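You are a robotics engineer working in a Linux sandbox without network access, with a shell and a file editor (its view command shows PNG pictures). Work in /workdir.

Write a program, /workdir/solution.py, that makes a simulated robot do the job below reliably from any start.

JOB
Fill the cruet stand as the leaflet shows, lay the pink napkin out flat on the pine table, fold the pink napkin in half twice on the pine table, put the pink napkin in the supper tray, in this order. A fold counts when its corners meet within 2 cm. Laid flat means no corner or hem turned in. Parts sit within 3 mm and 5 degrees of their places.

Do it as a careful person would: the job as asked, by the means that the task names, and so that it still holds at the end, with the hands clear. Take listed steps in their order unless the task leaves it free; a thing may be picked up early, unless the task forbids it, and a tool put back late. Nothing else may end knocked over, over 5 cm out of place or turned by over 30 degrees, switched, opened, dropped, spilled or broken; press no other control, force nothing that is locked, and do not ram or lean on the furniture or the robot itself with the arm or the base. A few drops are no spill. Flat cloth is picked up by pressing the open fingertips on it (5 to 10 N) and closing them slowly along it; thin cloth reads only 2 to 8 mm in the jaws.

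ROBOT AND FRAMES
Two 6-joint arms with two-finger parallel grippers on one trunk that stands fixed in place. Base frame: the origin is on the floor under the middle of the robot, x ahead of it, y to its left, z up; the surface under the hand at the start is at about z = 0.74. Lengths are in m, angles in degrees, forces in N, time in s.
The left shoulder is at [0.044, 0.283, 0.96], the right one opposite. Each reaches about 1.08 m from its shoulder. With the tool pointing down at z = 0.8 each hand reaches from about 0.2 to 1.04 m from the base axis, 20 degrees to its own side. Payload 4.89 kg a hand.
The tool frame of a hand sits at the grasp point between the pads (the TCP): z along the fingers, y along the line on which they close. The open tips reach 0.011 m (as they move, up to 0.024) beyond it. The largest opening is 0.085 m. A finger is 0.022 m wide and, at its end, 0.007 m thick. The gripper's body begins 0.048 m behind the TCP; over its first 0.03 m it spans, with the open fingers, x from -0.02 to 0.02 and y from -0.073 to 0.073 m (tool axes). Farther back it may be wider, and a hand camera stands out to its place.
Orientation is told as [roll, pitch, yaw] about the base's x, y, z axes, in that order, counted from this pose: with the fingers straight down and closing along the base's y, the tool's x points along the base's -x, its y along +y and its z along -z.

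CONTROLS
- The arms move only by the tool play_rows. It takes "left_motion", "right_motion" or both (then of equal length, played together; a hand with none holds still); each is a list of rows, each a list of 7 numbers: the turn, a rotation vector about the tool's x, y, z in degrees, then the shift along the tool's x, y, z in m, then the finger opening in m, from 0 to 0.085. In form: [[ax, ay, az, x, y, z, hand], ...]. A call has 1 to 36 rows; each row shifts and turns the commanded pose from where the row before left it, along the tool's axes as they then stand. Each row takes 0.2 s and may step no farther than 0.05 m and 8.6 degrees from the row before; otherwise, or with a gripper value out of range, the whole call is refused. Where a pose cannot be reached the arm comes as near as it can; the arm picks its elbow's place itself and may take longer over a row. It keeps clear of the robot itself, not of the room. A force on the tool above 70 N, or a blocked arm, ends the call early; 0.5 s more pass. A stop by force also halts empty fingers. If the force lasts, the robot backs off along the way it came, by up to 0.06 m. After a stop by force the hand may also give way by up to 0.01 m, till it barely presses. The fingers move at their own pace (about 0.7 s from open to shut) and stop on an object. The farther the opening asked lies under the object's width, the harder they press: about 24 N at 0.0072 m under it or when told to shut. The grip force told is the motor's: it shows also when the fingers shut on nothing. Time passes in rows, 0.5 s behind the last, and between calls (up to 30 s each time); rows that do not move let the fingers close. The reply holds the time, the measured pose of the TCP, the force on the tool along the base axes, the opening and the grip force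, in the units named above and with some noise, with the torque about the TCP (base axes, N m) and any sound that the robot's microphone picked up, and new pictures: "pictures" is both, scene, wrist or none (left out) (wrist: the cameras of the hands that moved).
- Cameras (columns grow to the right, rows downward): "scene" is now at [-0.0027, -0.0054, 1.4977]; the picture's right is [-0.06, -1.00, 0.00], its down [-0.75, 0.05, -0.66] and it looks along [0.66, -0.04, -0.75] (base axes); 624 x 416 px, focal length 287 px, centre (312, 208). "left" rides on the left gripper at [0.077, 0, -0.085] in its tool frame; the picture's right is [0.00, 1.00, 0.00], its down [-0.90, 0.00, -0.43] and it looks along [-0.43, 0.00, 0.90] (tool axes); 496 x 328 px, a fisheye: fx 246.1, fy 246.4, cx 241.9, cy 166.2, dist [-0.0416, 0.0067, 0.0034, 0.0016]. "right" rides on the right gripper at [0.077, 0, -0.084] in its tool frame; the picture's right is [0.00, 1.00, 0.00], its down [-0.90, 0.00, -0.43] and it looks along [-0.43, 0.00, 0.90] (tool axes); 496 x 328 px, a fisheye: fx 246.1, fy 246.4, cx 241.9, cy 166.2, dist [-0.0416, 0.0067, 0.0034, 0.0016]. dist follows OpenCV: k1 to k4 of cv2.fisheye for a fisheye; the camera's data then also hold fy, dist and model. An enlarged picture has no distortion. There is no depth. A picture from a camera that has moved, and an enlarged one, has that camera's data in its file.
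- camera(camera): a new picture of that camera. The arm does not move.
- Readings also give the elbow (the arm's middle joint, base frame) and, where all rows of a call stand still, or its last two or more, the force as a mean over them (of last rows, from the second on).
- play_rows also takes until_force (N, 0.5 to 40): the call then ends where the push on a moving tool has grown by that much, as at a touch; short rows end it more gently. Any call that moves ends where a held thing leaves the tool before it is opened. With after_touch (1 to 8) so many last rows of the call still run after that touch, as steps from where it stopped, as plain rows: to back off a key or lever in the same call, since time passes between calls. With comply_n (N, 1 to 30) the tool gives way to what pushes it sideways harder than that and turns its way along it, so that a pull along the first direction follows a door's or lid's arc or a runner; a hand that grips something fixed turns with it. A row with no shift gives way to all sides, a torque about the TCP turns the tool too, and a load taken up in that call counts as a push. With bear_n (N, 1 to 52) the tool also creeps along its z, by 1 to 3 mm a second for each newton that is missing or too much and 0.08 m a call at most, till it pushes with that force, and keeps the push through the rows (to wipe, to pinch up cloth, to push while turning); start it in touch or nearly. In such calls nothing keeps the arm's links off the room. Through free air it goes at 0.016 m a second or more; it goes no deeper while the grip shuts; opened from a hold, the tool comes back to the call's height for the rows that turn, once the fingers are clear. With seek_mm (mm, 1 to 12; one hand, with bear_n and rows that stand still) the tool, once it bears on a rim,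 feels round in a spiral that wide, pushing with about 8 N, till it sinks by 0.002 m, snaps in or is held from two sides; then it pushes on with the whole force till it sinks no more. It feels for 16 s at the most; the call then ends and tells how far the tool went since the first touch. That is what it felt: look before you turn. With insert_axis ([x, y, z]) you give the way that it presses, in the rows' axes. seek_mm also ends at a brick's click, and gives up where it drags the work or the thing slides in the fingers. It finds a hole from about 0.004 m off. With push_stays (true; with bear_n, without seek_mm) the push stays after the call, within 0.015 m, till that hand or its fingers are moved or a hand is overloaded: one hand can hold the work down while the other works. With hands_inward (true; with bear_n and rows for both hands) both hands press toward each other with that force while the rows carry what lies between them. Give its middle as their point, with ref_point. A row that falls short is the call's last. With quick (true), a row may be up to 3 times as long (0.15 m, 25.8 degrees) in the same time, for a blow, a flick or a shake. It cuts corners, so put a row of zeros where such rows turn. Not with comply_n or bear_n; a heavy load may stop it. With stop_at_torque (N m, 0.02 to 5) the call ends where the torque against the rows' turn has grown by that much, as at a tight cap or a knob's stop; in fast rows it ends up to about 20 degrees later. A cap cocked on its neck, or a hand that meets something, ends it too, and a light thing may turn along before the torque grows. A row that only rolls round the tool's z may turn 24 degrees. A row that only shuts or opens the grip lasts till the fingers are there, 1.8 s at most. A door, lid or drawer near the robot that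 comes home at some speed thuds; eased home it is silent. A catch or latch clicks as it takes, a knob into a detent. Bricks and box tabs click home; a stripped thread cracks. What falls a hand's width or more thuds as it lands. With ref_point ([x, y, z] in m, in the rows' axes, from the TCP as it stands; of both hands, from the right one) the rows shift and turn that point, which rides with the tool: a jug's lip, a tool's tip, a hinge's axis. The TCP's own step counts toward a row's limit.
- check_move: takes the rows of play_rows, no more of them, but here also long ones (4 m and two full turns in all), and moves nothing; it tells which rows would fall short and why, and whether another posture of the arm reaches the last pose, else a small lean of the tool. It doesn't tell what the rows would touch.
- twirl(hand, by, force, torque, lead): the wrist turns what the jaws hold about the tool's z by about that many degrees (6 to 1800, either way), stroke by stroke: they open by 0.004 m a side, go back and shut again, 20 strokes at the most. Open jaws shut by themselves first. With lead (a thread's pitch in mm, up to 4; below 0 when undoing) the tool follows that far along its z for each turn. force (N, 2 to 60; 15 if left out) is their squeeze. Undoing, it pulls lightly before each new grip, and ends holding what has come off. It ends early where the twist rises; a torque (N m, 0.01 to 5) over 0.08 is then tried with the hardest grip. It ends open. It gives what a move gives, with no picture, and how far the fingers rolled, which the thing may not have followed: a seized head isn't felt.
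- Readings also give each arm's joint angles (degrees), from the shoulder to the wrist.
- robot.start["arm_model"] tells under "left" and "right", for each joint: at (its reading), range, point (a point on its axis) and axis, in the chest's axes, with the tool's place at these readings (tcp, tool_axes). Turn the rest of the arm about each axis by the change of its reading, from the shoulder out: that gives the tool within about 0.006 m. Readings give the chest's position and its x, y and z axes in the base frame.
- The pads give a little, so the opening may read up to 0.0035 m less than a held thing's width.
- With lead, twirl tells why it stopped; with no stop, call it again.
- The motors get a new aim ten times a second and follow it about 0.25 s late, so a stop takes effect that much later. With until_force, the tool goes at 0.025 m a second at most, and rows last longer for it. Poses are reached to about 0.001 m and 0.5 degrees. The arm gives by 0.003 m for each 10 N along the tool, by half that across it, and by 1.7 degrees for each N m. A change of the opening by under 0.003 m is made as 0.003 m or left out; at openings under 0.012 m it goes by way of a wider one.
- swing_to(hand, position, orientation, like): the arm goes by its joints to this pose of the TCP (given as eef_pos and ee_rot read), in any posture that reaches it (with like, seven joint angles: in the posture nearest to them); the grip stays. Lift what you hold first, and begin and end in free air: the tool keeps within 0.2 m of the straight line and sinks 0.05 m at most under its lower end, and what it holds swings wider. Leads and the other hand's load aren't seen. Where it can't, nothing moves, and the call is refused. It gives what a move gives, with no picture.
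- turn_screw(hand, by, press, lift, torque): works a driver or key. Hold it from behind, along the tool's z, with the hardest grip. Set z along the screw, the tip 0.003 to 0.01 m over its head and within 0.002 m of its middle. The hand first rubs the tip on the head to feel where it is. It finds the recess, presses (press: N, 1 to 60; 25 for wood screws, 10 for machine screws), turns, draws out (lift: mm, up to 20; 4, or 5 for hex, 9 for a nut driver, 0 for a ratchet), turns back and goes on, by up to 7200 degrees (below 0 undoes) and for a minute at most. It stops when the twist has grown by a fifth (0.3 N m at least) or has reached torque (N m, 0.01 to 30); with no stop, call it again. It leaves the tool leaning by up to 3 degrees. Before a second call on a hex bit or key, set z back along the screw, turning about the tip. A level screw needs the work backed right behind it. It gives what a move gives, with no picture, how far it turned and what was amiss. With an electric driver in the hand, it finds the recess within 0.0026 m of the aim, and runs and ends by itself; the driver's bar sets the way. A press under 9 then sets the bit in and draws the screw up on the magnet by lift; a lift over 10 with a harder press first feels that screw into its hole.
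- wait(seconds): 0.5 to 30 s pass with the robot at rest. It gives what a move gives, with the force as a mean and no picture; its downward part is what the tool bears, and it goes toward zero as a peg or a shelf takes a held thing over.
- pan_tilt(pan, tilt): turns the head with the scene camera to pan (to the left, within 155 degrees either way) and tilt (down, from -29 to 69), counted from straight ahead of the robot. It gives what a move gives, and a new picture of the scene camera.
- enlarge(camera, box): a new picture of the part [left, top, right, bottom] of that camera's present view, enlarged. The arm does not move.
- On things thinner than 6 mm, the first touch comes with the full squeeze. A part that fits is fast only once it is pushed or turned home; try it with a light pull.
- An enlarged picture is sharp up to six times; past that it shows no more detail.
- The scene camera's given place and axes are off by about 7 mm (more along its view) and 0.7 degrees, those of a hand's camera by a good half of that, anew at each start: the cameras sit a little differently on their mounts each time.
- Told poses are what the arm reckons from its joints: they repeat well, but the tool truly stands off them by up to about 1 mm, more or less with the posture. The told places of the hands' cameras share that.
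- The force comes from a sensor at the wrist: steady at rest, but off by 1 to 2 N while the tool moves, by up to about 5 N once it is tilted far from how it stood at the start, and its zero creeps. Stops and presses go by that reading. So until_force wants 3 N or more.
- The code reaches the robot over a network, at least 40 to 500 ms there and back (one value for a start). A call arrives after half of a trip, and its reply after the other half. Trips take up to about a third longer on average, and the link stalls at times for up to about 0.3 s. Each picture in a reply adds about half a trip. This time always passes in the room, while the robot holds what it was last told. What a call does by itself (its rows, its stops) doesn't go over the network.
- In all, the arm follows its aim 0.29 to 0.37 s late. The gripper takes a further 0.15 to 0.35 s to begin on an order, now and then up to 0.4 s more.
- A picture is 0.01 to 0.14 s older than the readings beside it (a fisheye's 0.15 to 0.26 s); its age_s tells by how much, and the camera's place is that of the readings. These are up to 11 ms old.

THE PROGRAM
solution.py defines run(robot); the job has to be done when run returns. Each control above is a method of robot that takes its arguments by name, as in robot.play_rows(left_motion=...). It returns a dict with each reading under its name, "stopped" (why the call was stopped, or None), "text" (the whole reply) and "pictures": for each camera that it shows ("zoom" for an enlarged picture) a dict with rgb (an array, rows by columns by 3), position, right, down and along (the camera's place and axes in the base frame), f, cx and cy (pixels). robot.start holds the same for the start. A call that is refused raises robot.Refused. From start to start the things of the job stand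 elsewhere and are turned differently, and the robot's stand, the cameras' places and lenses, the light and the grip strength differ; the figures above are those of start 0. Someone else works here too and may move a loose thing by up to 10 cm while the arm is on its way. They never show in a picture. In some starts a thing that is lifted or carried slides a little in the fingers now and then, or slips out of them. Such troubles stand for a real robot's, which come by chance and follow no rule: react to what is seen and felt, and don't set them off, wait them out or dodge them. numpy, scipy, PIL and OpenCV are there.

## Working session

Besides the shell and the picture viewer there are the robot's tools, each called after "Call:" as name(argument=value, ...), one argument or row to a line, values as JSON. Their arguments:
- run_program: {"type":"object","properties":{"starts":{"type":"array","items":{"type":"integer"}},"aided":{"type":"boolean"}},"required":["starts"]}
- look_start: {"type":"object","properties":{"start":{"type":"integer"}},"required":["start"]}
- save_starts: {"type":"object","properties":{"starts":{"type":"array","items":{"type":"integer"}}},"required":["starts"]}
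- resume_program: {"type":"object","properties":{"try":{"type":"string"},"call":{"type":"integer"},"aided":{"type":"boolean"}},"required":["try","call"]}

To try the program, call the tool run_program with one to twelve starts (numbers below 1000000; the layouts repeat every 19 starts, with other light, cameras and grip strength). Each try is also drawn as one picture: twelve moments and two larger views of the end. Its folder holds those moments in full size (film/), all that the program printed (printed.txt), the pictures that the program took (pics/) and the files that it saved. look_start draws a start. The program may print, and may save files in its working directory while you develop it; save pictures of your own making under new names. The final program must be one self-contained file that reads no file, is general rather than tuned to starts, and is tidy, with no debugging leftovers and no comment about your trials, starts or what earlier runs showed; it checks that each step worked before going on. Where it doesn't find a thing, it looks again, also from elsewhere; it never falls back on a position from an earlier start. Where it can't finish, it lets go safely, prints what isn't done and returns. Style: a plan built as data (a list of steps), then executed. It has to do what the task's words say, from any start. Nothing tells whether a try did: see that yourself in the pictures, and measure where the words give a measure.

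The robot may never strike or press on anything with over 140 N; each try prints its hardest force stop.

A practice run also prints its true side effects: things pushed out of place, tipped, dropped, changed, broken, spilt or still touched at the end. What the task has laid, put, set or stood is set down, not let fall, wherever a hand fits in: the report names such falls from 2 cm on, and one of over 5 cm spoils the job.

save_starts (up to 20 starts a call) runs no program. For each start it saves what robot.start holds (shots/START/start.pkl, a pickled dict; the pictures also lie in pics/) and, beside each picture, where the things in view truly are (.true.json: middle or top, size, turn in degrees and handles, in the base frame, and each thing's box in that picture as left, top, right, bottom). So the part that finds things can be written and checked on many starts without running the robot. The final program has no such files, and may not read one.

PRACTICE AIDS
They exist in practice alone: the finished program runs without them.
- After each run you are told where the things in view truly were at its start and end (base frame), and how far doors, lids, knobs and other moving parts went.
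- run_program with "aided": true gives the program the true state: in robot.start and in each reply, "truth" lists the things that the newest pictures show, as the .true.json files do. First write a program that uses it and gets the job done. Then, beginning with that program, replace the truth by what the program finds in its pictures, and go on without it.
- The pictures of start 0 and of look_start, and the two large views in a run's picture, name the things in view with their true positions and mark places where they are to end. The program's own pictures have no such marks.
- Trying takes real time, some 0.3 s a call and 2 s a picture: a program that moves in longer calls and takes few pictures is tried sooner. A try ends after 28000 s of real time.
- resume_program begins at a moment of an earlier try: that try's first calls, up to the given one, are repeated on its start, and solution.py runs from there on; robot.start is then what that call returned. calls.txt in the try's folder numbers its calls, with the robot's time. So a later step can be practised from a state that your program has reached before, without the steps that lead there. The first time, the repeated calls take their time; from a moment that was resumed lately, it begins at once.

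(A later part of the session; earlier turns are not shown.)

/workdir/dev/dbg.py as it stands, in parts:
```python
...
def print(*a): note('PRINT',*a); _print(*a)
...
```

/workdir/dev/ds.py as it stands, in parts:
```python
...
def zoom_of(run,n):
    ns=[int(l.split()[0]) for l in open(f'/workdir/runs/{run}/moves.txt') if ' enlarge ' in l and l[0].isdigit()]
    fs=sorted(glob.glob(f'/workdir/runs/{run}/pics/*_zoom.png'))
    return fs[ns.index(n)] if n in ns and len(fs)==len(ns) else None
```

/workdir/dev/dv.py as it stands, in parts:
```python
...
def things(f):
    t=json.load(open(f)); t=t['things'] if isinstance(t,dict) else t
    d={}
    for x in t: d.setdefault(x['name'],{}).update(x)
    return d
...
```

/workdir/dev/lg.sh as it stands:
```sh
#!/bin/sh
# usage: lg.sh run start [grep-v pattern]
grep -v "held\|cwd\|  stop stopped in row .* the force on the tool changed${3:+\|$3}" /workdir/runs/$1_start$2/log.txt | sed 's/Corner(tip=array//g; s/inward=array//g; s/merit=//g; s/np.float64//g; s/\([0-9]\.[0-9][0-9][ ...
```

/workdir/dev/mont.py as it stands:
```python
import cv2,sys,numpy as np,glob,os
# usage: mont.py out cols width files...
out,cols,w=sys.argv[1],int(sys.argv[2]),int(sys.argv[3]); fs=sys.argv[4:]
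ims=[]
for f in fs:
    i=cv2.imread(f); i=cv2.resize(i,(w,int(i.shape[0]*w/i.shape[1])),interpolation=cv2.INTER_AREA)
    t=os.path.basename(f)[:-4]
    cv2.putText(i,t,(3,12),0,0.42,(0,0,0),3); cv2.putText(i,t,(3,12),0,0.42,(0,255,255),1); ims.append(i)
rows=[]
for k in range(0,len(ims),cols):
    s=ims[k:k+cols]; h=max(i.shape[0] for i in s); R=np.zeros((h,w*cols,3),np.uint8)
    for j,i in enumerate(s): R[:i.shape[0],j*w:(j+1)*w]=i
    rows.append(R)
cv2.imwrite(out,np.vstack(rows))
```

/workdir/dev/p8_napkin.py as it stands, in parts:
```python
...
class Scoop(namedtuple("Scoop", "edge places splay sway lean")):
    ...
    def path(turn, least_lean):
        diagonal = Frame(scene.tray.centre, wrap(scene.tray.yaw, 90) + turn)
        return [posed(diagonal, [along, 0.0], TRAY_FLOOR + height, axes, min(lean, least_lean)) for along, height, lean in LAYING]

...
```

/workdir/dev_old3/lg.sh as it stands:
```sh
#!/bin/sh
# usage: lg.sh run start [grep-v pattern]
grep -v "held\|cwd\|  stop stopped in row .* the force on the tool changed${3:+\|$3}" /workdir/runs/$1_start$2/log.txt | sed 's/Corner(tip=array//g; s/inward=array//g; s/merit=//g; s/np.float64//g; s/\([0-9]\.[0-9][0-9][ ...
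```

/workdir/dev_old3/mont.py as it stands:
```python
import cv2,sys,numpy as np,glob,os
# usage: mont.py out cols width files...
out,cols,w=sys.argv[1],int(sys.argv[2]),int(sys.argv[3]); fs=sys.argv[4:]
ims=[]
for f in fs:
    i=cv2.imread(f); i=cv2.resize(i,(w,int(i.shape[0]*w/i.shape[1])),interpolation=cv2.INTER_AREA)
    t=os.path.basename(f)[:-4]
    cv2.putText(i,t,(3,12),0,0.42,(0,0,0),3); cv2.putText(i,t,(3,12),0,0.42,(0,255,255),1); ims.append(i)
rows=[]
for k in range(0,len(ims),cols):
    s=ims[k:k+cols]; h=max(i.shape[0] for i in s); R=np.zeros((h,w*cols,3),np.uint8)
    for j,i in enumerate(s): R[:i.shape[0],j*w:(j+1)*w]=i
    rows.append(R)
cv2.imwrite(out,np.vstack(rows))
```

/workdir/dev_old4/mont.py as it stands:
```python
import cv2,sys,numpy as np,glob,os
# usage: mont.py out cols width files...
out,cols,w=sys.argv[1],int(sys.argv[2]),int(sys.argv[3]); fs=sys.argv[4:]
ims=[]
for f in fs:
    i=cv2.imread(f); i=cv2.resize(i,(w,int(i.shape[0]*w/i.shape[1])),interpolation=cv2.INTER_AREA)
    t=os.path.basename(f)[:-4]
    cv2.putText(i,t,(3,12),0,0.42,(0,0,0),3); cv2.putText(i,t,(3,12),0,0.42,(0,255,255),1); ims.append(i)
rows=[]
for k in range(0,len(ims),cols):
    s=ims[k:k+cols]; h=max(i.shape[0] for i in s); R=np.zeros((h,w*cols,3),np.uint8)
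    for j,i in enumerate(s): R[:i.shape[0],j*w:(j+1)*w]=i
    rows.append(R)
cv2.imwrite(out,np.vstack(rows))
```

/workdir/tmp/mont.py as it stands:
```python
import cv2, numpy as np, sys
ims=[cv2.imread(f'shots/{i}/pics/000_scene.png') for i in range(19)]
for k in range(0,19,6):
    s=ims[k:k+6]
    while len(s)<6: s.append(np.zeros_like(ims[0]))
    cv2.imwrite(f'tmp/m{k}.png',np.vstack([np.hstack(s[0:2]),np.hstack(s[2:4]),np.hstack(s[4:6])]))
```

Call:
run_program(
  starts=[0,1,5,12,16,17],
  aided=true,
)

```text
start 0: the program ran to its end; ended at 698 s after 364 calls; force stops 0; side effects: none; picture: runs/047_start0/film.png
truly, at the start (base frame, m): cruet stand middle [0.801, 0.15, 0.779], turned 98.0 degrees; salt pot middle [0.519, 0.144, 0.773], turned 45.0 degrees; pepper pot middle [0.678, 0.044, 0.773], turned 111.0 degrees; vinegar bottle middle [0.547, 0.269, 0.789], turned -36.0 degrees; oil bottle middle [0.704, 0.301, 0.789], turned 66.0 degrees; mustard pot middle [0.623, 0.156, 0.761], turned -88.0 degrees; mustard lid middle [0.73, 0.394, 0.753], turned -131.0 degrees; pink napkin middle [0.659, -0.098, 0.757], its own corners [[0.669, 0.0, 0.741], [0.736, -0.101, 0.741], [0.603, -0.222, 0.741], [0.529, -0.084, 0.741]], 27% lying open; pine table top [0.8, -0.07, 0.74], turned -90.0 degrees; supper tray top [0.721, -0.388, 0.744], turned -106.0 degrees; supper tray middle [0.721, -0.388, 0.749], turned -106.0 degrees
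truly, at the end (base frame, m): cruet stand middle [0.801, 0.15, 0.779], turned 98.0 degrees; salt pot middle [0.817, 0.053, 0.781], turned 45.0 degrees; pepper pot middle [0.812, 0.098, 0.781], turned 131.0 degrees; vinegar bottle middle [0.806, 0.145, 0.797], turned -36.0 degrees; oil bottle middle [0.797, 0.194, 0.797], turned 126.0 degrees; mustard pot middle [0.79, 0.245, 0.769], turned -138.0 degrees; mustard lid middle [0.79, 0.245, 0.796], turned 149.0 degrees; pink napkin middle [0.716, -0.398, 0.749], its own corners [[0.628, -0.455, 0.745], [0.629, -0.449, 0.748], [0.631, -0.453, 0.746], [0.635, -0.452, 0.746]], 26% lying open; pine table top [0.8, -0.07, 0.74], turned -90.0 degrees; supper tray top [0.72, -0.402, 0.744], turned -104.0 degrees
The job is done.

start 1: the program ran to its end; ended at 521 s after 349 calls; force stops 0; side effects: none; picture: runs/047_start1/film.png
truly, at the start (base frame, m): cruet stand middle [0.809, 0.396, 0.779], turned -73.0 degrees; salt pot middle [0.82, 0.2, 0.773], turned -47.0 degrees; pepper pot middle [0.661, 0.102, 0.773], turned 53.0 degrees; vinegar bottle middle [0.523, 0.191, 0.789], turned -33.0 degrees; oil bottle middle [0.55, 0.1, 0.789], turned 84.0 degrees; mustard pot middle [0.515, 0.275, 0.761], turned -31.0 degrees; mustard lid middle [0.729, 0.181, 0.753], turned -131.0 degrees; pink napkin middle [0.683, -0.03, 0.759], its own corners [[0.666, 0.043, 0.741], [0.752, -0.042, 0.741], [0.634, -0.139, 0.741], [0.548, -0.072, 0.741]], 26% lying open; pine table top [0.8, -0.02, 0.74], turned -90.0 degrees; supper tray top [0.634, -0.378, 0.744], turned -89.0 degrees; supper tray middle [0.634, -0.378, 0.749], turned -89.0 degrees
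truly, at the end (base frame, m): cruet stand middle [0.809, 0.396, 0.779], turned -73.0 degrees; salt pot middle [0.776, 0.488, 0.781], turned -47.0 degrees; pepper pot middle [0.789, 0.447, 0.781], turned 73.0 degrees; vinegar bottle middle [0.804, 0.4, 0.797], turned -23.0 degrees; oil bottle middle [0.819, 0.352, 0.797], turned 153.0 degrees; mustard pot middle [0.834, 0.304, 0.769], turned -76.0 degrees; mustard lid middle [0.833, 0.304, 0.796], turned 159.0 degrees; pink napkin middle [0.636, -0.384, 0.747], its own corners [[0.567, -0.46, 0.75], [0.565, -0.463, 0.745], [0.566, -0.457, 0.754], [0.572, -0.46, 0.753]], 26% lying open; pine table top [0.8, -0.02, 0.74], turned -90.0 degrees; supper tray top [0.634, -0.378, 0.744], turned -89.0 degrees
Could not put the napkin in the tray: the right hand fell short.
The job is done.

start 5: the program ran to its end; ended at 242 s after 124 calls; force stops 0; side effects: none; picture: runs/047_start5/film.png
truly, at the start (base frame, m): cruet stand middle [0.718, 0.204, 0.779], turned -103.0 degrees; salt pot middle [0.527, 0.038, 0.773], turned -116.0 degrees; pepper pot middle [0.402, 0.215, 0.773], turned -14.0 degrees; vinegar bottle middle [0.544, 0.417, 0.789], turned 176.0 degrees; oil bottle middle [0.737, 0.413, 0.789], turned -83.0 degrees; mustard pot middle [0.599, 0.203, 0.761], turned -162.0 degrees; mustard lid middle [0.48, 0.256, 0.753], turned 9.0 degrees; pink napkin middle [0.533, -0.117, 0.757], its own corners [[0.555, -0.04, 0.741], [0.612, -0.12, 0.741], [0.481, -0.241, 0.741], [0.393, -0.103, 0.741]], 28% lying open; pine table top [0.7, -0.07, 0.74], turned -90.0 degrees; supper tray top [0.573, -0.448, 0.744], turned -95.0 degrees; supper tray middle [0.573, -0.448, 0.749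], turned -95.0 degrees
truly, at the end (base frame, m): cruet stand middle [0.718, 0.204, 0.779], turned -103.0 degrees; salt pot middle [0.737, 0.3, 0.781], turned -117.0 degrees; pepper pot middle [0.721, 0.22, 0.774], turned 21.0 degrees; vinegar bottle middle [0.544, 0.417, 0.789], turned 176.0 degrees; oil bottle middle [0.737, 0.413, 0.789], turned -83.0 degrees; mustard pot middle [0.599, 0.203, 0.761], turned -162.0 degrees; mustard lid middle [0.48, 0.256, 0.753], turned 9.0 degrees; pink napkin middle [0.533, -0.117, 0.757], its own corners [[0.555, -0.04, 0.741], [0.612, -0.12, 0.741], [0.481, -0.241, 0.741], [0.393, -0.103, 0.741]], 28% lying open; pine table top [0.7, -0.07, 0.74], turned -90.0 degrees; supper tray top [0.573, -0.448, 0.744], turned -95.0 degrees; supper tray middle [0.573, -0.448, 0.749], turned -95.0 degrees
Could not set the pepper pot in its place in the cruet stand: the pepper pot does not sit in its place.
Could not set the pepper pot in its place in the cruet stand: the pepper pot is nowhere to be seen.
Could not set the pepper pot in its place in the cruet stand: the pepper pot is nowhere to be seen.
Not done: set the pepper pot in its place in the cruet stand; set the vinegar bottle in its place in the cruet stand; set the oil bottle in its place in the cruet stand; set the mustard pot in its place in the cruet stand; set the mustard lid in its place in the cruet stand; make room for the napkin; lay the napkin out flat; fold the napkin in half; fold the napkin in half again; turn the napkin's open corner to the table's edge; put the tray back, if it was moved aside; put the napkin in the tray.

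start 12: the program ran to its end; ended at 955 s after 524 calls; force stops 0; side effects: none; picture: runs/047_start12/film.png
truly, at the start (base frame, m): cruet stand middle [0.866, 0.33, 0.779], turned -87.0 degrees; salt pot middle [0.518, 0.385, 0.773], turned 47.0 degrees; pepper pot middle [0.494, 0.29, 0.773], turned 113.0 degrees; vinegar bottle middle [0.644, 0.221, 0.789], turned 23.0 degrees; oil bottle middle [0.587, 0.585, 0.789], turned 160.0 degrees; mustard pot middle [0.767, 0.505, 0.761], turned 52.0 degrees; mustard lid middle [0.724, 0.338, 0.753], turned 99.0 degrees; pink napkin middle [0.632, 0.04, 0.757], its own corners [[0.674, 0.115, 0.741], [0.702, 0.001, 0.741], [0.546, -0.039, 0.741], [0.516, 0.092, 0.743]], 26% lying open; pine table top [0.8, 0.08, 0.74], turned -90.0 degrees; supper tray top [0.64, -0.259, 0.744], turned -90.0 degrees; supper tray middle [0.64, -0.259, 0.749], turned -90.0 degrees; cruet leaflet middle [1.036, 0.263, 0.873], turned -93.0 degrees
truly, at the end (base frame, m): cruet stand middle [0.866, 0.33, 0.779], turned -87.0 degrees; salt pot middle [0.857, 0.428, 0.781], turned 46.0 degrees; pepper pot middle [0.86, 0.383, 0.781], turned 53.0 degrees; vinegar bottle middle [0.863, 0.334, 0.797], turned 23.0 degrees; oil bottle middle [0.865, 0.284, 0.797], turned -150.0 degrees; mustard pot middle [0.868, 0.235, 0.769], turned 1.0 degrees; mustard lid middle [0.868, 0.235, 0.796], turned 20.0 degrees; pink napkin middle [0.623, 0.063, 0.741], its own corners [[0.466, 0.137, 0.742], [0.468, -0.084, 0.741], [0.783, -0.082, 0.741], [0.779, 0.135, 0.748]], 86% lying open; pine table top [0.8, 0.08, 0.74], turned -90.0 degrees; supper tray top [0.64, -0.259, 0.744], turned -90.0 degrees; supper tray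 middle [0.64, -0.259, 0.749], turned -90.0 degrees
Could not lay the napkin out flat: the napkin does not lie flat.
Could not lay the napkin out flat: the napkin does not lie flat.
CRASH

start 16: the program ran to its end; ended at 577 s after 379 calls; force stops 0; side effects: none; picture: runs/047_start16/film.png
truly, at the start (base frame, m): cruet stand middle [0.623, 0.09, 0.779], turned 20.0 degrees; salt pot middle [0.541, 0.223, 0.773], turned -83.0 degrees; pepper pot middle [0.655, 0.423, 0.773], turned 66.0 degrees; vinegar bottle middle [0.692, 0.357, 0.789], turned 32.0 degrees; oil bottle middle [0.66, 0.26, 0.789], turned 32.0 degrees; mustard pot middle [0.844, 0.389, 0.761], turned 80.0 degrees; mustard lid middle [0.828, 0.189, 0.753], turned -5.0 degrees; pink napkin middle [0.647, -0.103, 0.758], its own corners [[0.632, -0.026, 0.741], [0.72, -0.087, 0.741], [0.625, -0.215, 0.741], [0.511, -0.124, 0.741]], 26% lying open; pine table top [0.75, -0.07, 0.74], turned -90.0 degrees; supper tray top [0.749, -0.44, 0.744], turned -110.0 degrees; supper tray middle [0.749, -0.44, 0.749], turned -110.0 degrees; cruet leaflet middle [0.989, 0.117, 0.873], turned -94.0 degrees
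truly, at the end (base frame, m): cruet stand middle [0.623, 0.09, 0.779], turned 20.0 degrees; salt pot middle [0.531, 0.053, 0.781], turned -83.0 degrees; pepper pot middle [0.575, 0.068, 0.781], turned 122.0 degrees; vinegar bottle middle [0.618, 0.086, 0.797], turned -38.0 degrees; oil bottle middle [0.666, 0.102, 0.797], turned 12.0 degrees; mustard pot middle [0.713, 0.12, 0.769], turned 80.0 degrees; mustard lid middle [0.714, 0.12, 0.796], turned 14.0 degrees; pink napkin middle [0.749, -0.446, 0.747], its own corners [[0.653, -0.484, 0.753], [0.649, -0.487, 0.745], [0.655, -0.479, 0.753], [0.657, -0.48, 0.752]], 27% lying open; pine table top [0.75, -0.07, 0.74], turned -90.0 degrees; supper tray top [0.749, -0.444, 0.744], turned -112.0 degrees
The job is done.

start 17: the program ran to its end; ended at 602 s after 393 calls; force stops 0; side effects: none; picture: runs/047_start17/film.png
truly, at the start (base frame, m): cruet stand middle [0.754, 0.204, 0.779], turned 78.0 degrees; salt pot middle [0.53, 0.459, 0.773], turned -42.0 degrees; pepper pot middle [0.639, 0.284, 0.773], turned -81.0 degrees; vinegar bottle middle [0.536, 0.204, 0.789], turned -84.0 degrees; oil bottle middle [0.534, 0.377, 0.789], turned -144.0 degrees; mustard pot middle [0.45, 0.233, 0.761], turned -104.0 degrees; mustard lid middle [0.788, 0.406, 0.753], turned 5.0 degrees; pink napkin middle [0.576, -0.026, 0.759], its own corners [[0.611, 0.08, 0.741], [0.649, -0.048, 0.741], [0.505, -0.126, 0.741], [0.445, 0.018, 0.741]], 30% lying open; pine table top [0.75, 0.03, 0.74], turned -90.0 degrees; supper tray top [0.664, -0.344, 0.744], turned -89.0 degrees; supper tray middle [0.664, -0.344, 0.749], turned -89.0 degrees; cruet leaflet middle [0.98, 0.266, 0.873],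 turned -94.0 degrees
truly, at the end (base frame, m): cruet stand middle [0.754, 0.204, 0.779], turned 78.0 degrees; salt pot middle [0.735, 0.107, 0.781], turned -2.0 degrees; pepper pot middle [0.744, 0.152, 0.781], turned -161.0 degrees; vinegar bottle middle [0.755, 0.198, 0.797], turned -94.0 degrees; oil bottle middle [0.766, 0.247, 0.797], turned -104.0 degrees; mustard pot middle [0.776, 0.298, 0.769], turned -65.0 degrees; mustard lid middle [0.777, 0.298, 0.796], turned 75.0 degrees; pink napkin middle [0.662, -0.346, 0.746], its own corners [[0.588, -0.417, 0.746], [0.585, -0.418, 0.745], [0.584, -0.411, 0.751], [0.588, -0.413, 0.75]], 26% lying open; pine table top [0.75, 0.03, 0.74], turned -90.0 degrees; supper tray top [0.664, -0.347, 0.744], turned -90.0 degrees
Could not put the tray back, if it was moved aside: the tray has not followed the fingers.
The job is done.
```

```bash
cd /workdir; echo == 5; W=220 dev/lg.sh 047 5 | awk '/STEP set the pepper/{f=1} f' | head -40; echo == 12;  W=150 dev/lg.sh 047 12 | awk '/STEP make room/{f=1} f' | grep -v "  find\|  stand \|shape? [12]\|corner seen\|  tray 0\|TRUE\|lean\|beside" | head -40; cat dev/p6_cruet.py
```

```text
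== 5
[48 175s] STEP set the pepper pot in its place in the cruet stand
[50 181s] look pepper pot [0.401 0.215 0.74  ] 0.903
[55 194s] grip pepper pot 0.032
[59 209s] review pepper pot [ 0.211 -1.329 -1.030] 0.546 best [-2.452  8.130 -4.327] 0.670
[60 212s] hole pepper pot [0.726 0.257 0.748 ] 256.9 0.887
[64 222s] review pepper pot [ 0.225 -1.705 -1.238] 0.529 best [-2.671  8.275 -4.389] 0.691
[64 222s]   SLID
[65 224s] hole pepper pot [0.726 0.257 0.748 ] 257.2 0.849
[68 235s] down pepper pot [0.000 0.000 0.002]
[69 239s] pushed pepper pot [0.000 0.000 0.002]
[74 249s] seated pepper pot [-0.000  0.001  0.    ] 0.525
[74 249s] PRINT Could not set the pepper pot in its place in the cruet stand: the pepper pot does not sit in its place.
[74 249s] STEP set the pepper pot in its place in the cruet stand
[79 261s]   tray 0.988 Frame(centre=array([ 0.576,-0.452]),yaw=-6.0) None
[79 261s]   stand 0.528 Frame(centre=array([0.714,0.2  ]),yaw=257.0)
[79 261s]   find mustard lid [(0.77,[480,254],''),(0.51,[626,210],'')]
[79 261s]   find pepper pot [(0.46,[848,-784],''),(0.42,[831,-772],'L'),(0.29,[478,-719],'L')]
[79 261s]   find mustard pot [(0.87,[600,202],''),(0.82,[581,195],'L'),(0.56,[480,232],'L')]
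[79 261s]   find oil bottle [(0.78,[738,412],''),(0.74,[723,404],'L')]
[79 261s]   find vinegar bottle [(0.69,[544,416],''),(0.65,[531,404],'L')]
[81 269s] seated pepper pot [-0.000  0.000  0.    ] 0.435
[86 281s]   tray 0.988 Frame(centre=array([ 0.576,-0.452]),yaw=-6.0) None
[86 281s]   stand 0.528 Frame(centre=array([0.714,0.2  ]),yaw=257.0)
[86 281s]   find mustard lid [(0.77,[480,254],''),(0.51,[626,210],'')]
[86 281s]   find pepper pot [(0.46,[848,-784],''),(0.42,[833,-772],'L'),(0.42,[833,-772],'L')]
[86 281s]   find mustard pot [(0.87,[600,202],''),(0.82,[581,195],'L'),(0.56,[480,232],'L')]
[86 282s]   find oil bottle [(0.78,[738,412],''),(0.74,[723,404],'L')]
[86 282s]   find vinegar bottle [(0.7,[544,416],''),(0.65,[531,404],'L')]
[100 319s]   find pepper pot [(0.21,[670,-346],''),(0.21,[592,-338],''),(0.15,[697,-332],'L')]
[100 319s] PRINT Could not set the pepper pot in its place in the cruet stand: the pepper pot is nowhere to be seen.
[100 319s] STEP set the pepper pot in its place in the cruet stand
[103 325s]   tray 0.988 Frame(centre=array([ 0.576,-0.452]),yaw=-6.0) None
[103 325s]   stand 0.528 Frame(centre=array([0.714,0.2  ]),yaw=257.0)
[103 325s]   find mustard lid [(0.77,[480,254],''),(0.51,[626,210],'')]
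[103 325s]   find pepper pot [(0.46,[848,-784],''),(0.42,[833,-772],'L'),(0.42,[833,-772],'L')]
[103 325s]   find mustard pot [(0.87,[600,202],''),(0.82,[581,195],'L'),(0.56,[480,232],'L')]
[103 326s]   find oil bottle [(0.78,[738,412],''),(0.74,[723,404],'L')]
[103 326s]   find vinegar bottle [(0.7,[544,416],''),(0.66,[531,404],'L')]
[105 334s] seated pepper pot [-0.000  0.001   0.    ] 0.551
[110 347s]   tray 0.988 Frame(centre=array([ 0.576,-0.452]),yaw=-6.0) None
== 12
[173 466s] STEP make room for the napkin
[178 478s]   bed Frame(centre=array([0.449,0.050]),yaw=(-0.152)) 0.020 [0. 0.]
[178 478s] STEP lay the napkin out flat
[181 487s] CLOTH area 0.316 open 0.26 top 0.801 [[674,115,1],[702,1,1],[546,-39,1],[516,92,3]] gaps [117,200,160,161,207,134]
[181 487s]   shape? 0 [179,319,171,73] [37,61] 59
[181 487s]   front [[505,61],[550,-44]] 0.114 0
[181 487s]   pair (([0.514,0.097]),([ 0.447,-0.894]),0.725),([ 0.572,-0.068]),([-0.067, 0.997]),0.195))
[188 531s]   pinch left 0.046 2.1
[190 543s] CLOTH area 0.317 open 0.33 top 0.803 [[681,122,1],[700,3,1],[514,-7,1],[524,162,19]] gaps [121,211,163,186,238,170]
[197 611s]   pinch right 0.046 1.5
[199 634s]   taut 0.162
[206 691s] CLOTH area 0.785 open 0.69 top 0.782 [[550,202,1],[486,-6,1],[729,-86,3],[740,140,1]] gaps [218,339,200,256,293,226]
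[206 691s]   shape? 0 [263,293,272,234] [5,25] 15
[206 691s]   front [[558,223],[494,20]] 0.212 0
[208 698s] CLOTH area 0.432 open 0.69 top 0.782 [[550,202,1],[486,-6,1],[729,-86,3],[740,140,1]] gaps [218,339,200,256,293,226]
[221 774s]   taut 0.219
[228 825s] CLOTH area 0.933 open 0.85 top 0.75 [[783,137,4],[768,-86,1],[450,-73,1],[468,144,1]] gaps [224,394,315,318,378,218]
[228 825s]   shape? 0 [262,311,267,318] [2,7] 4
[228 825s]   front [[466,165],[453,-43]] 0.208 0
[230 829s] CLOTH area 0.536 open 0.85 top 0.75 [[783,137,4],[768,-86,1],[450,-73,1],[468,144,1]] gaps [224,394,315,318,378,218]
[243 900s]   taut 0.214
[250 943s] CLOTH area 0.946 open 0.87 top 0.749 [[471,148,2],[464,-74,1],[780,-86,3],[783,135,9]] gaps [222,388,312,316,381,221]
[250 943s]   shape? 0 [268,317,266,315] [1,8] 2
[250 943s]   front [[471,172],[464,-42]] 0.214 0
[252 948s] CLOTH area 0.565 open 0.87 top 0.749 [[471,148,2],[464,-74,1],[780,-86,3],[783,135,9]] gaps [222,388,312,316,381,221]
[265 1004s]   taut 0.215
[272 1049s] CLOTH area 0.942 open 0.86 top 0.748 [[781,134,4],[778,-88,1],[463,-86,1],[466,135,1]] gaps [222,387,315,315,384,221]
[272 1049s]   shape? 0 [265,314,266,318] [1,7] 3
[272 1049s]   front [[463,159],[462,-54]] 0.212 0
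[274 1053s] CLOTH area 0.562 open 0.86 top 0.748 [[781,134,4],[778,-88,1],[463,-86,1],[466,135,1]] gaps [222,387,315,315,384,221]
[287 1113s]   taut 0.216
[294 1158s] CLOTH area 0.938 open 0.87 top 0.749 [[467,135,2],[469,-85,1],[783,-87,2],[777,133,9]] gaps [220,386,310,314,377,220]
[294 1158s]   shape? 0 [264,318,264,316] [1,8] 5
[294 1158s]   front [[465,156],[465,-57]] 0.212 0
[296 1162s] CLOTH area 0.561 open 0.87 top 0.749 [[467,135,2],[469,-85,1],[783,-87,2],[777,133,9]] gaps [220,386,310,314,377,220]
[309 1230s]   taut 0.216
[313 1270s] PRINT Could not lay the napkin out flat: the napkin does not lie flat.
[313 1270s] STEP lay the napkin out flat
[321 1286s] CLOTH area 0.945 open 0.87 top 0.746 [[781,139,4],[782,-82,1],[467,-85,1],[467,137,1]] gaps [221,386,314,315,384,222]
[321 1286s]   shape? 0 [266,314,266,319] [1,5] 3


# ---------------------------------------------------------------- handling the parts

LOOK_HEIGHT, CARRY_HEIGHT = 0.155, 0.122
GRIP_PLAY, RELEASE_PLAY = 0.02, 0.008
FALLEN_PITCH = -30


class Hold(namedtuple("Hold", "name hand width foot axes")):
    """A part in the fingers: their opening, and the part's foot and axes in the tool's frame."""

    @classmethod
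    def of(cls, rig, name, hand, stance):
        pose = rig.pose(hand)
        return cls(name, hand, pose.opening, pose.axes.T @ (stance.foot - pose.position), pose.axes.T @ stance.axes)

    def stance(self, rig):
        pose = rig.pose(self.hand)
        return Stance(pose.position + pose.axes @ self.foot, pose.axes @ self.axes)

    def lasts(self, rig):
        return abs(rig.width(self.hand) - self.width) < 0.005

    def standing(self, foot, axes):
        """The pose nearest to these axes in which the part stands upright with its foot at this point."""
        top = axes @ self.axes[:, 2]
        axes = turn_about(np.cross(top, [0, 0, 1]), np.degrees(np.arccos(min(top[2], 1.0)))) @ axes
        return Pose(foot - axes @ self.foot, axes)


def grip_pose(shape, foot, yaw, pitch, play):
    axes = tool_axes(yaw, pitch)
    tips = foot + [0, 0, shape.tips + 0.011 * abs(np.sin(np.radians(pitch)))]
    return Pose(tips - axes[:, 2] * fingertip(shape.held), axes, shape.held + play)


def best_grip(hand, shape, foot, pitch, play, posts):
    """(merit, pose) of the way round to hold a part at this place that leaves the hand the most room."""
    options = [(-1.0, None)]
    for yaw in range(-120, 121, 10):
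        pose = grip_pose(shape, foot, yaw, pitch, play)
        if reach_to_spare(hand, pose.position + [0, 0, CARRY_HEIGHT + 0.01], pose.axes) > 0.004:
            room = room_left(hand_points(pose), posts)
            options.append((min(room, 0.008) + 0.1 * min(room, 0.025) - 1e-5 * abs(yaw) - 2e-4 * abs(pitch), pose))
    return max(options, key=lambda option: option[0])


def best_seating(scene, name, hand, pitch):
    """(merit, pose) of the hand that holds the part in its place."""
    posts = scene.posts(without=[name, "mustard pot"] if PARTS[name].shape is LID else [name])
    return best_grip(hand, PARTS[name].shape, foot_in(scene.stand, name), pitch, RELEASE_PLAY, posts)


def choose_grip(scene, name):
    """The hand and its poses for taking the part, if it is on the table, and for setting it into the stand."""
    options = []
    for hand, pitch in itertools.product(HANDS, (0, -15, -28)):
        take = put = best_seating(scene, name, hand, pitch)
        if name in scene.loose:
            take = best_grip(hand, PARTS[name].shape, scene.loose[name].foot, pitch, GRIP_PLAY, scene.posts(without=[name]))
        options.append((min(take[0], put[0]), hand, take[1], put[1]))
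        if options[-1][0] > 0.004:
            break
    merit, *choice = max(options, key=lambda option: option[0])
    if merit < -0.02:
        raise Trouble(f"no hand can reach both the {name} and its place")
    return choice


def hand_edges(scene, hand, points, solids=()):
    """The edges in a close-up of these points from the hand's camera."""
    rig = scene.rig
    return Edges(rig.close_up(hand, points), [*finger_solids(rig.pose(hand)), *solids])


def close_on(scene, name, hand, pose, width):
    """Go down to the pose by feel, and close the fingers on the part, which has this width there."""
    rig = scene.rig
    if rig.move({hand: [pose]}, until_force=4):
        raise Trouble(f"the fingers met something on their way down to the {name}")
    rig.grip({hand: 0.0})
    rig.go({hand: [Pose()]})
    note("grip", name, rig.width(hand))
    if abs(rig.width(hand) - width + 0.001) > 0.004:
        raise Trouble(f"the fingers did not close on the {name}")


def take_part(scene, name, hand, pose):
    """Look at the upright part from close by, close the fingers on it and note how it sits in them."""
    rig, shape, foot = scene.rig, PARTS[name].shape, scene.loose[name].foot
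    height = shape.profile[-1][1]
    scene.travel({hand: pose._replace(position=at_height(pose.position, LOOK_HEIGHT), opening=0.07)})
    seen, support = fit_part(hand_edges(scene, hand, box_around(foot, 0.04, height)), shape, foot, 0.012)
    note("look", name, seen, support)
    if support < 0.65:
        scene.ruled_out[name].append(scene.loose[name])
        raise Trouble(f"the {name} is not where it was")
    pose = pose._replace(position=pose.position + seen - foot)
    above = pose.position + [0, 0, height - shape.tips + 0.008]
    rig.go({hand: [pose._replace(position=at_height(above, LOOK_HEIGHT))]})
    rig.go({hand: [Pose(np.maximum(above, at_height(above, 0.13)))]})
    close_on(scene, name, hand, pose, shape.held)
    foot, support = fit_part(hand_edges(scene, hand, box_around(seen, 0.03, height)), shape, seen, 0.005)
    note("held", name, foot, support, mm(foot - seen))
    if support < 0.5:
        raise Trouble(f"the {name} does not sit well in the fingers")
    del scene.loose[name]
    scene.hold = Hold.of(rig, name, hand, Stance(foot))


def review_hold(scene):
    """See whether the part has slid or swung between the fingers, and take note if so."""
    rig, hold = scene.rig, scene.hold
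    if not hold.lasts(rig):
        raise Trouble(f"the {hold.name} has slipped out of the fingers")
    shape, tool, (foot, axes) = PARTS[hold.name].shape, rig.pose(hold.hand).axes, hold.stance(rig)
    edges = hand_edges(scene, hold.hand, np.vstack(part_solids(shape, foot, axes) + [foot - [0, 0, 0.02]]))
    pivot = foot + axes[:, 2] * (shape.tips + 0.01)

    def moved(values):
        swing = turn_about(tool[:, 1], values[2])
        return Stance(pivot + swing @ (foot - pivot) + tool[:, [0, 2]] @ values[:2], swing @ axes)

    def outline(values):
        stance = moved(values)
        return part_outline(shape, stance.foot, edges.view, stance.axes)

    fits = [edges.fit(outline, [0.0, slide, swing], np.array([0.002, 0.003, 4.0])) for slide in (0.0, 0.008) for swing in (0, -6, 6)]
    values, support = max(fits, key=lambda fit: fit[1])
    note("review", hold.name, fits[0][0] * [1000, 1000, 1], fits[0][1], "best", values * [1000, 1000, 1], support)
    if support < fits[0][1] + 0.15:
        values, support = fits[0]
    if support > 0.6 and np.any(np.abs(values) > [0.002, 0.004, 2.5]):
        note("  SLID")
        scene.hold = Hold.of(rig, hold.name, hold.hand, moved(values))


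def set_on_table(scene, axes):
    """Stand the held part on the freest spot near the hand, with the tool about in these axes, and let it go."""
    rig, hold, posts = scene.rig, scene.hold, scene.posts()
    hand = hold.hand

    def holding(spot, height):
        return hold.standing(at_height(spot, height), axes)._replace(opening=0.0)

    def merit(spot):
        low, high = holding(spot, 0.0), holding(spot, CARRY_HEIGHT)
        return (min(reach_to_spare(hand, pose.position, pose.axes) - 0.02 for pose in (low, high)) > 0,
                min(room_left(hand_points(low._replace(opening=0.07)), posts), 0.025)
                + room_left(at_height([spot], 0.0), posts) - 0.02 * distance(spot, rig.aim[hand].position[:2]))

    spots = Grid((0.45, -0.3), (0.85, 0.55), 0.03).xy.reshape(-1, 2)
    spot = max(spots[scene.is_open_table(spots, 0.08) & ~scene.tray.holds(spots, TRAY_HALF)], key=merit)
    rig.go({hand: [raised(rig.aim[hand], max(TABLE_Z + CARRY_HEIGHT - hold.stance(rig).foot[2], 0.0))]}, speed=0.15)
    over = holding(spot, CARRY_HEIGHT)
    scene.travel({hand: over._replace(axes=tool_axes(yaw_of(axes)))}, load=hold.foot[2])
    rig.go({hand: [over, holding(spot, 0.025)]}, speed=0.12)
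    rig.move({hand: [holding(spot, -0.01)]}, until_force=4)
    note("set on table", hold.stance(rig))
    scene.hold = None
    rig.let_go([hand], 0.07)
    rig.go({hand: [raised(rig.aim[hand], CARRY_HEIGHT)]})


def fallen_grip(hand, shape, stance):
    """The pose for taking a fallen part by its waist, with the hand leaning over its top."""
    radius, length = shape.profile[1]
    yaw = -SIDE[hand] * np.clip(-SIDE[hand] * heading(-stance.axes[:, 2]), -150, 179)
    axes = tool_axes(yaw, FALLEN_PITCH)
    waist = stance.foot + 0.6 * length * stance.axes[:, 2]
    tips = waist + axes[:, 2] * (radius - 0.009) / -axes[2, 2]
    return Pose(tips - axes[:, 2] * fingertip(2 * radius), axes, 2 * radius + 0.03)


def stand_up(scene, name):
    """Take a part that has fallen over, turn it upright and set it on the table."""
    rig, shape, stance = scene.rig, PARTS[name].shape, scene.loose[name]

    def merit(hand):
        pose = fallen_grip(hand, shape, stance)
        return min(reach_to_spare(hand, raised(pose, CARRY_HEIGHT).position, pose.axes), 0.05) + 0.05 * (pose.axes[:2, 2] @ -stance.axes[:2, 2])

    for _ in range(3):
        hand = max(HANDS, key=merit)
        scene.travel({hand: raised(fallen_grip(hand, shape, stance), CARRY_HEIGHT)._replace(opening=WIDE_OPEN)})
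        sight = scene.hand_sight(hand, rig.close_up(hand, box_around(stance.foot, 0.11, 0.04)))
        expected, stance = stance, find_part(sight, Grid.around(stance.foot, 0.08, 0.004), True, name)
        note("fallen", expected, stance)
        if not stance or not stance.lies():
            scene.ruled_out[name].append(expected)
            raise Trouble(f"the {name} is not where it was")
        if stance.axes[:, 2] @ expected.axes[:, 2] > 0.9:
            break
    pose = fallen_grip(hand, shape, stance)
    rig.go({hand: [raised(pose, CARRY_HEIGHT), raised(pose, 0.04)]}, speed=0.12)
    close_on(scene, name, hand, pose, 2 * shape.profile[1][0])
    del scene.loose[name]
    aligned = Frame(rig.tips(hand)[:2], yaw_of(pose.axes) + 180)
    body = aligned.to_local(stance.foot + stance.axes[:, 2] * shape.profile[1][1] / 2)
    scene.hold = Hold.of(rig, name, hand, Stance.fallen(shape, Frame(aligned.to_base([body[0], 0.0]), aligned.yaw)))
    set_on_table(scene, tool_axes(110 * SIDE[hand], FALLEN_PITCH + 90))


# ---------------------------------------------------------------- filling the stand

def sight_place(scene, reach):
    """Where the held part's foot is to go, as the hand's camera sees it now; or None."""
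    hold = scene.hold
    part, solids = PARTS[hold.name], part_solids(PARTS[hold.name].shape, *hold.stance(scene.rig))
    if part.shape is LID:
        pot = foot_in(scene.stand, "mustard pot")
        seen, support = fit_part(hand_edges(scene, hold.hand, box_around(pot, 0.04, 0.05), solids), POT, pot, reach, STAND_TOP)
        note("hole", hold.name, seen, support)
        return at_height(seen, part.seat) if support > 0.6 else None
    near = Frame(scene.stand.to_base([np.clip(part.hole, -0.04, 0.04), 0.0]), scene.stand.yaw)
    edges = hand_edges(scene, hold.hand, at_height(near.corners((0.095, 0.045)), STAND_TOP), solids + stand_contents(scene.stand, scene.seated))
    stand, support = refit_stand(edges, scene.stand, reach)
    note("hole", hold.name, foot_in(stand, hold.name), stand.yaw, support)
    if support < 0.55:
        return None
    scene.stand = stand
    return foot_in(stand, hold.name)


def set_in_place(scene, axes):
    """Carry the held part over its place, with the tool about in these axes, and lower it until it stands there."""
    rig, name, hand = scene.rig, scene.hold.name, scene.hold.hand
    part, goal = PARTS[name], foot_in(scene.stand, name)
    depth = 0.006 if part.shape is LID else STAND_TOP - part.seat

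    def holding(height):
        return {hand: [scene.hold.standing(goal + [0, 0, height], axes)]}

    def way_left():
        return scene.hold.stance(rig).foot[2] - goal[2]

    rig.go({hand: [raised(rig.aim[hand], CARRY_HEIGHT)]}, speed=0.15)
    scene.travel({hand: holding(CARRY_HEIGHT - part.seat)[hand][0]}, load=scene.hold.foot[2])
    review_hold(scene)
    goal = sight_place(scene, 0.01)
    if goal is None:
        raise Trouble("the stand is not where it was")
    rig.go(holding(CARRY_HEIGHT - part.seat), speed=0.12)
    rig.go(holding(depth + 0.03), speed=0.12)
    rig.settle([hand])
    review_hold(scene)
    again = sight_place(scene, 0.004)
    goal = goal if again is None else again
    rig.go(holding(depth + 0.015), speed=0.06)
    rig.settle([hand])
    rig.move(holding(-0.005), speed=0.01, until_force=4)
    note("down", name, scene.hold.stance(rig).foot - goal)
    if way_left() > depth - 0.003:
        rig.move({hand: [Pose()] * 3}, bear_n=8, seek_mm=3, insert_axis=(rig.aim[hand].axes.T @ [0, 0, -1]).tolist())
        note("sought", name, scene.hold.stance(rig).foot - goal, rig.reading["text"][:600])
    elif way_left() > 0.002:
        rig.move({hand: [raised(rig.aim[hand], -way_left() - 0.003)]}, speed=0.01, until_force=8)
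        note("pushed", name, scene.hold.stance(rig).foot - goal)
    if way_left() > max(depth - 0.002, 0.006):
        raise Trouble(f"the {name} does not go into its place")
    scene.hold = None
    rig.grip({hand: part.shape.held + RELEASE_PLAY})
    rig.go({hand: [Pose()]})
    rig.persist({hand: [Pose(at_height(rig.aim[hand].position, LOOK_HEIGHT + 0.01))]}, speed=0.12)


def is_in_place(scene, name, hand, pose):
    """Whether the hand's camera, over this pose, sees the part in its place."""
    part, goal = PARTS[name], foot_in(scene.stand, name)
    scene.travel({hand: Pose(at_height(pose.position, LOOK_HEIGHT + 0.01), pose.axes, 0.07)})
    edges = hand_edges(scene, hand, box_around(goal, 0.035, part.seat + part.shape.profile[-1][1]))
    seen, support = fit_part(edges, part.shape, goal, 0.005, STAND_TOP - part.seat)
    note("seated", name, seen - goal, support)
    return support > 0.62 and distance(seen, goal) < 0.004


def seat_part(scene, name):
    if name not in scene.loose:
        hand, _, seating = choose_grip(scene, name)
        if is_in_place(scene, name, hand, seating):
            scene.seated.append(name)
            return
        scene.look_over(name, "stand", "tray")
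    if scene.loose[name].lies():
        stand_up(scene, name)
        scene.look_over(name, "stand", "tray")
        if scene.loose[name].lies():
            raise Trouble(f"the {name} has fallen over again")
    hand, taking, seating = choose_grip(scene, name)
    take_part(scene, name, hand, taking)
    set_in_place(scene, seating.axes)
    if not is_in_place(scene, name, hand, seating):
        raise Trouble(f"the {name} does not sit in its place")
    scene.seated.append(name)
```

```bash
cd /workdir; awk '$1>=54 && $1<=75' runs/047_start5/moves.txt | cut -c1-200; python3 - <<'EOF'
exec(open('/workdir/dev/ds.py').read())
fs=[zoom_of('047_start5',n) for n in (50,56,59,60,64,65,74,81)]
print(fs)
os.system('python3 dev/mont.py tmp/m.png 4 400 '+' '.join(f for f in fs if f))
for f in fs:
    if f and os.path.exists(f[:-4]+'.true.json'):
        t=things(f[:-4]+'.true.json'); print(t.get('pepper pot'))
EOF
```

```text
54 t114.7 play_rows left_motion=1 L [0.4019, 0.2158, 0.7887] [0.3, -0.2, 0.3] F[-0.2, 0.1, 0.3] w0.032 g34.8 
55 t116.0 play_rows left_motion=1 L [0.4019, 0.2158, 0.7887] [0.3, -0.2, 0.3] F[0.1, 0.5, 0.5] w0.032 g35.0 
56 t116.0 enlarge camera=left box=[156, 140, 327, 302]  
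57 t118.9 play_rows left_motion=5 L [0.4017, 0.2157, 0.9104] [0.3, -0.1, 0.3] F[0.1, 0.6, -1.4] w0.032 g34.9 
58 t122.8 play_rows left_motion=14 L [0.7263, 0.2582, 0.9113] [0.4, -0.1, -79.7] F[0.0, -0.1, -0.8] w0.032 g34.8 
59 t122.8 enlarge camera=left box=[204, 159, 283, 288]  
60 t122.8 enlarge camera=left box=[172, 44, 321, 230]  
61 t126.2 play_rows left_motion=1 L [0.7262, 0.2572, 0.9113] [0.4, -0.1, -80.2] F[-0.4, 0.2, -0.8] w0.032 g35.2 
62 t127.9 play_rows left_motion=3 L [0.7258, 0.2573, 0.839] [0.5, -0.1, -80.2] F[-0.1, 0.2, -0.4] w0.032 g35.1 
63 t129.3 play_rows left_motion=2 L [0.7259, 0.2574, 0.8385] [0.4, -0.1, -80.2] F[0.3, 0.2, -0.6] w0.032 g35.2 
64 t129.3 enlarge camera=left box=[204, 159, 283, 288]  
65 t129.3 enlarge camera=left box=[157, 39, 350, 273]  
66 t132.6 play_rows left_motion=1 L [0.7255, 0.2581, 0.8315] [0.1, 4.5, -79.8] F[0.1, -0.1, -0.4] w0.032 g34.6 
67 t134.0 play_rows left_motion=2 L [0.7256, 0.2585, 0.8325] [0.4, 3.8, -80.2] F[0.3, 0.0, -1.3] w0.032 g35.1 
68 t138.0 play_rows left_motion=16 until_force=4 L [0.7263, 0.2593, 0.8074] [0.4, 3.8, -80.2] F[0.2, -0.3, 0.7] w0.032 g34.9 stopped in row 15 (left hand): the force on the tool changed by as much as 
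69 t139.9 play_rows left_motion=3 until_force=8 L [0.7263, 0.2592, 0.8074] [0.4, 3.8, -80.3] F[0.1, -0.1, 0.8] w0.032 g34.7 stopped in row 3 (left hand): the force on the tool changed by as much as wa
70 t141.6 play_rows left_motion=1 L [0.7263, 0.2591, 0.8074] [0.4, 3.8, -80.3] F[0.2, 0.1, 0.3] w0.0405 g0.0 
71 t142.8 play_rows left_motion=1 L [0.7263, 0.2591, 0.8074] [0.4, 3.8, -80.3] F[0.2, 0.1, 0.0] w0.0405 g0.1 
72 t144.9 play_rows left_motion=5 L [0.7256, 0.2591, 0.9054] [0.4, 3.8, -80.3] F[0.6, -0.1, -0.5] w0.0407 g0.0 
73 t147.3 play_rows left_motion=6 L [0.7263, 0.2572, 0.9054] [-0.1, 0.2, -79.6] F[0.1, 0.1, 0.0] w0.0708 g0.1 
74 t147.3 enlarge camera=left box=[193, 93, 298, 206]  
75 t149.3 play_rows left_motion=1 L [0.7264, 0.2572, 0.9053] [-0.1, 0.2, -79.6] F[0.1, -0.1, -0.3] w0.0708 g0.0 
['/workdir/runs/047_start5/pics/064_zoom.png', '/workdir/runs/047_start5/pics/072_zoom.png', '/workdir/runs/047_start5/pics/076_zoom.png', '/workdir/runs/047_start5/pics/077_zoom.png', '/workdir/runs/047_start5/pics/081_zoom.png', '/workdir/runs/047_start5/pics/083_zoom.png', '/workdir/runs/047_start5/pics/094_zoom.png', '/workdir/runs/047_start5/pics/102_zoom.png']
```

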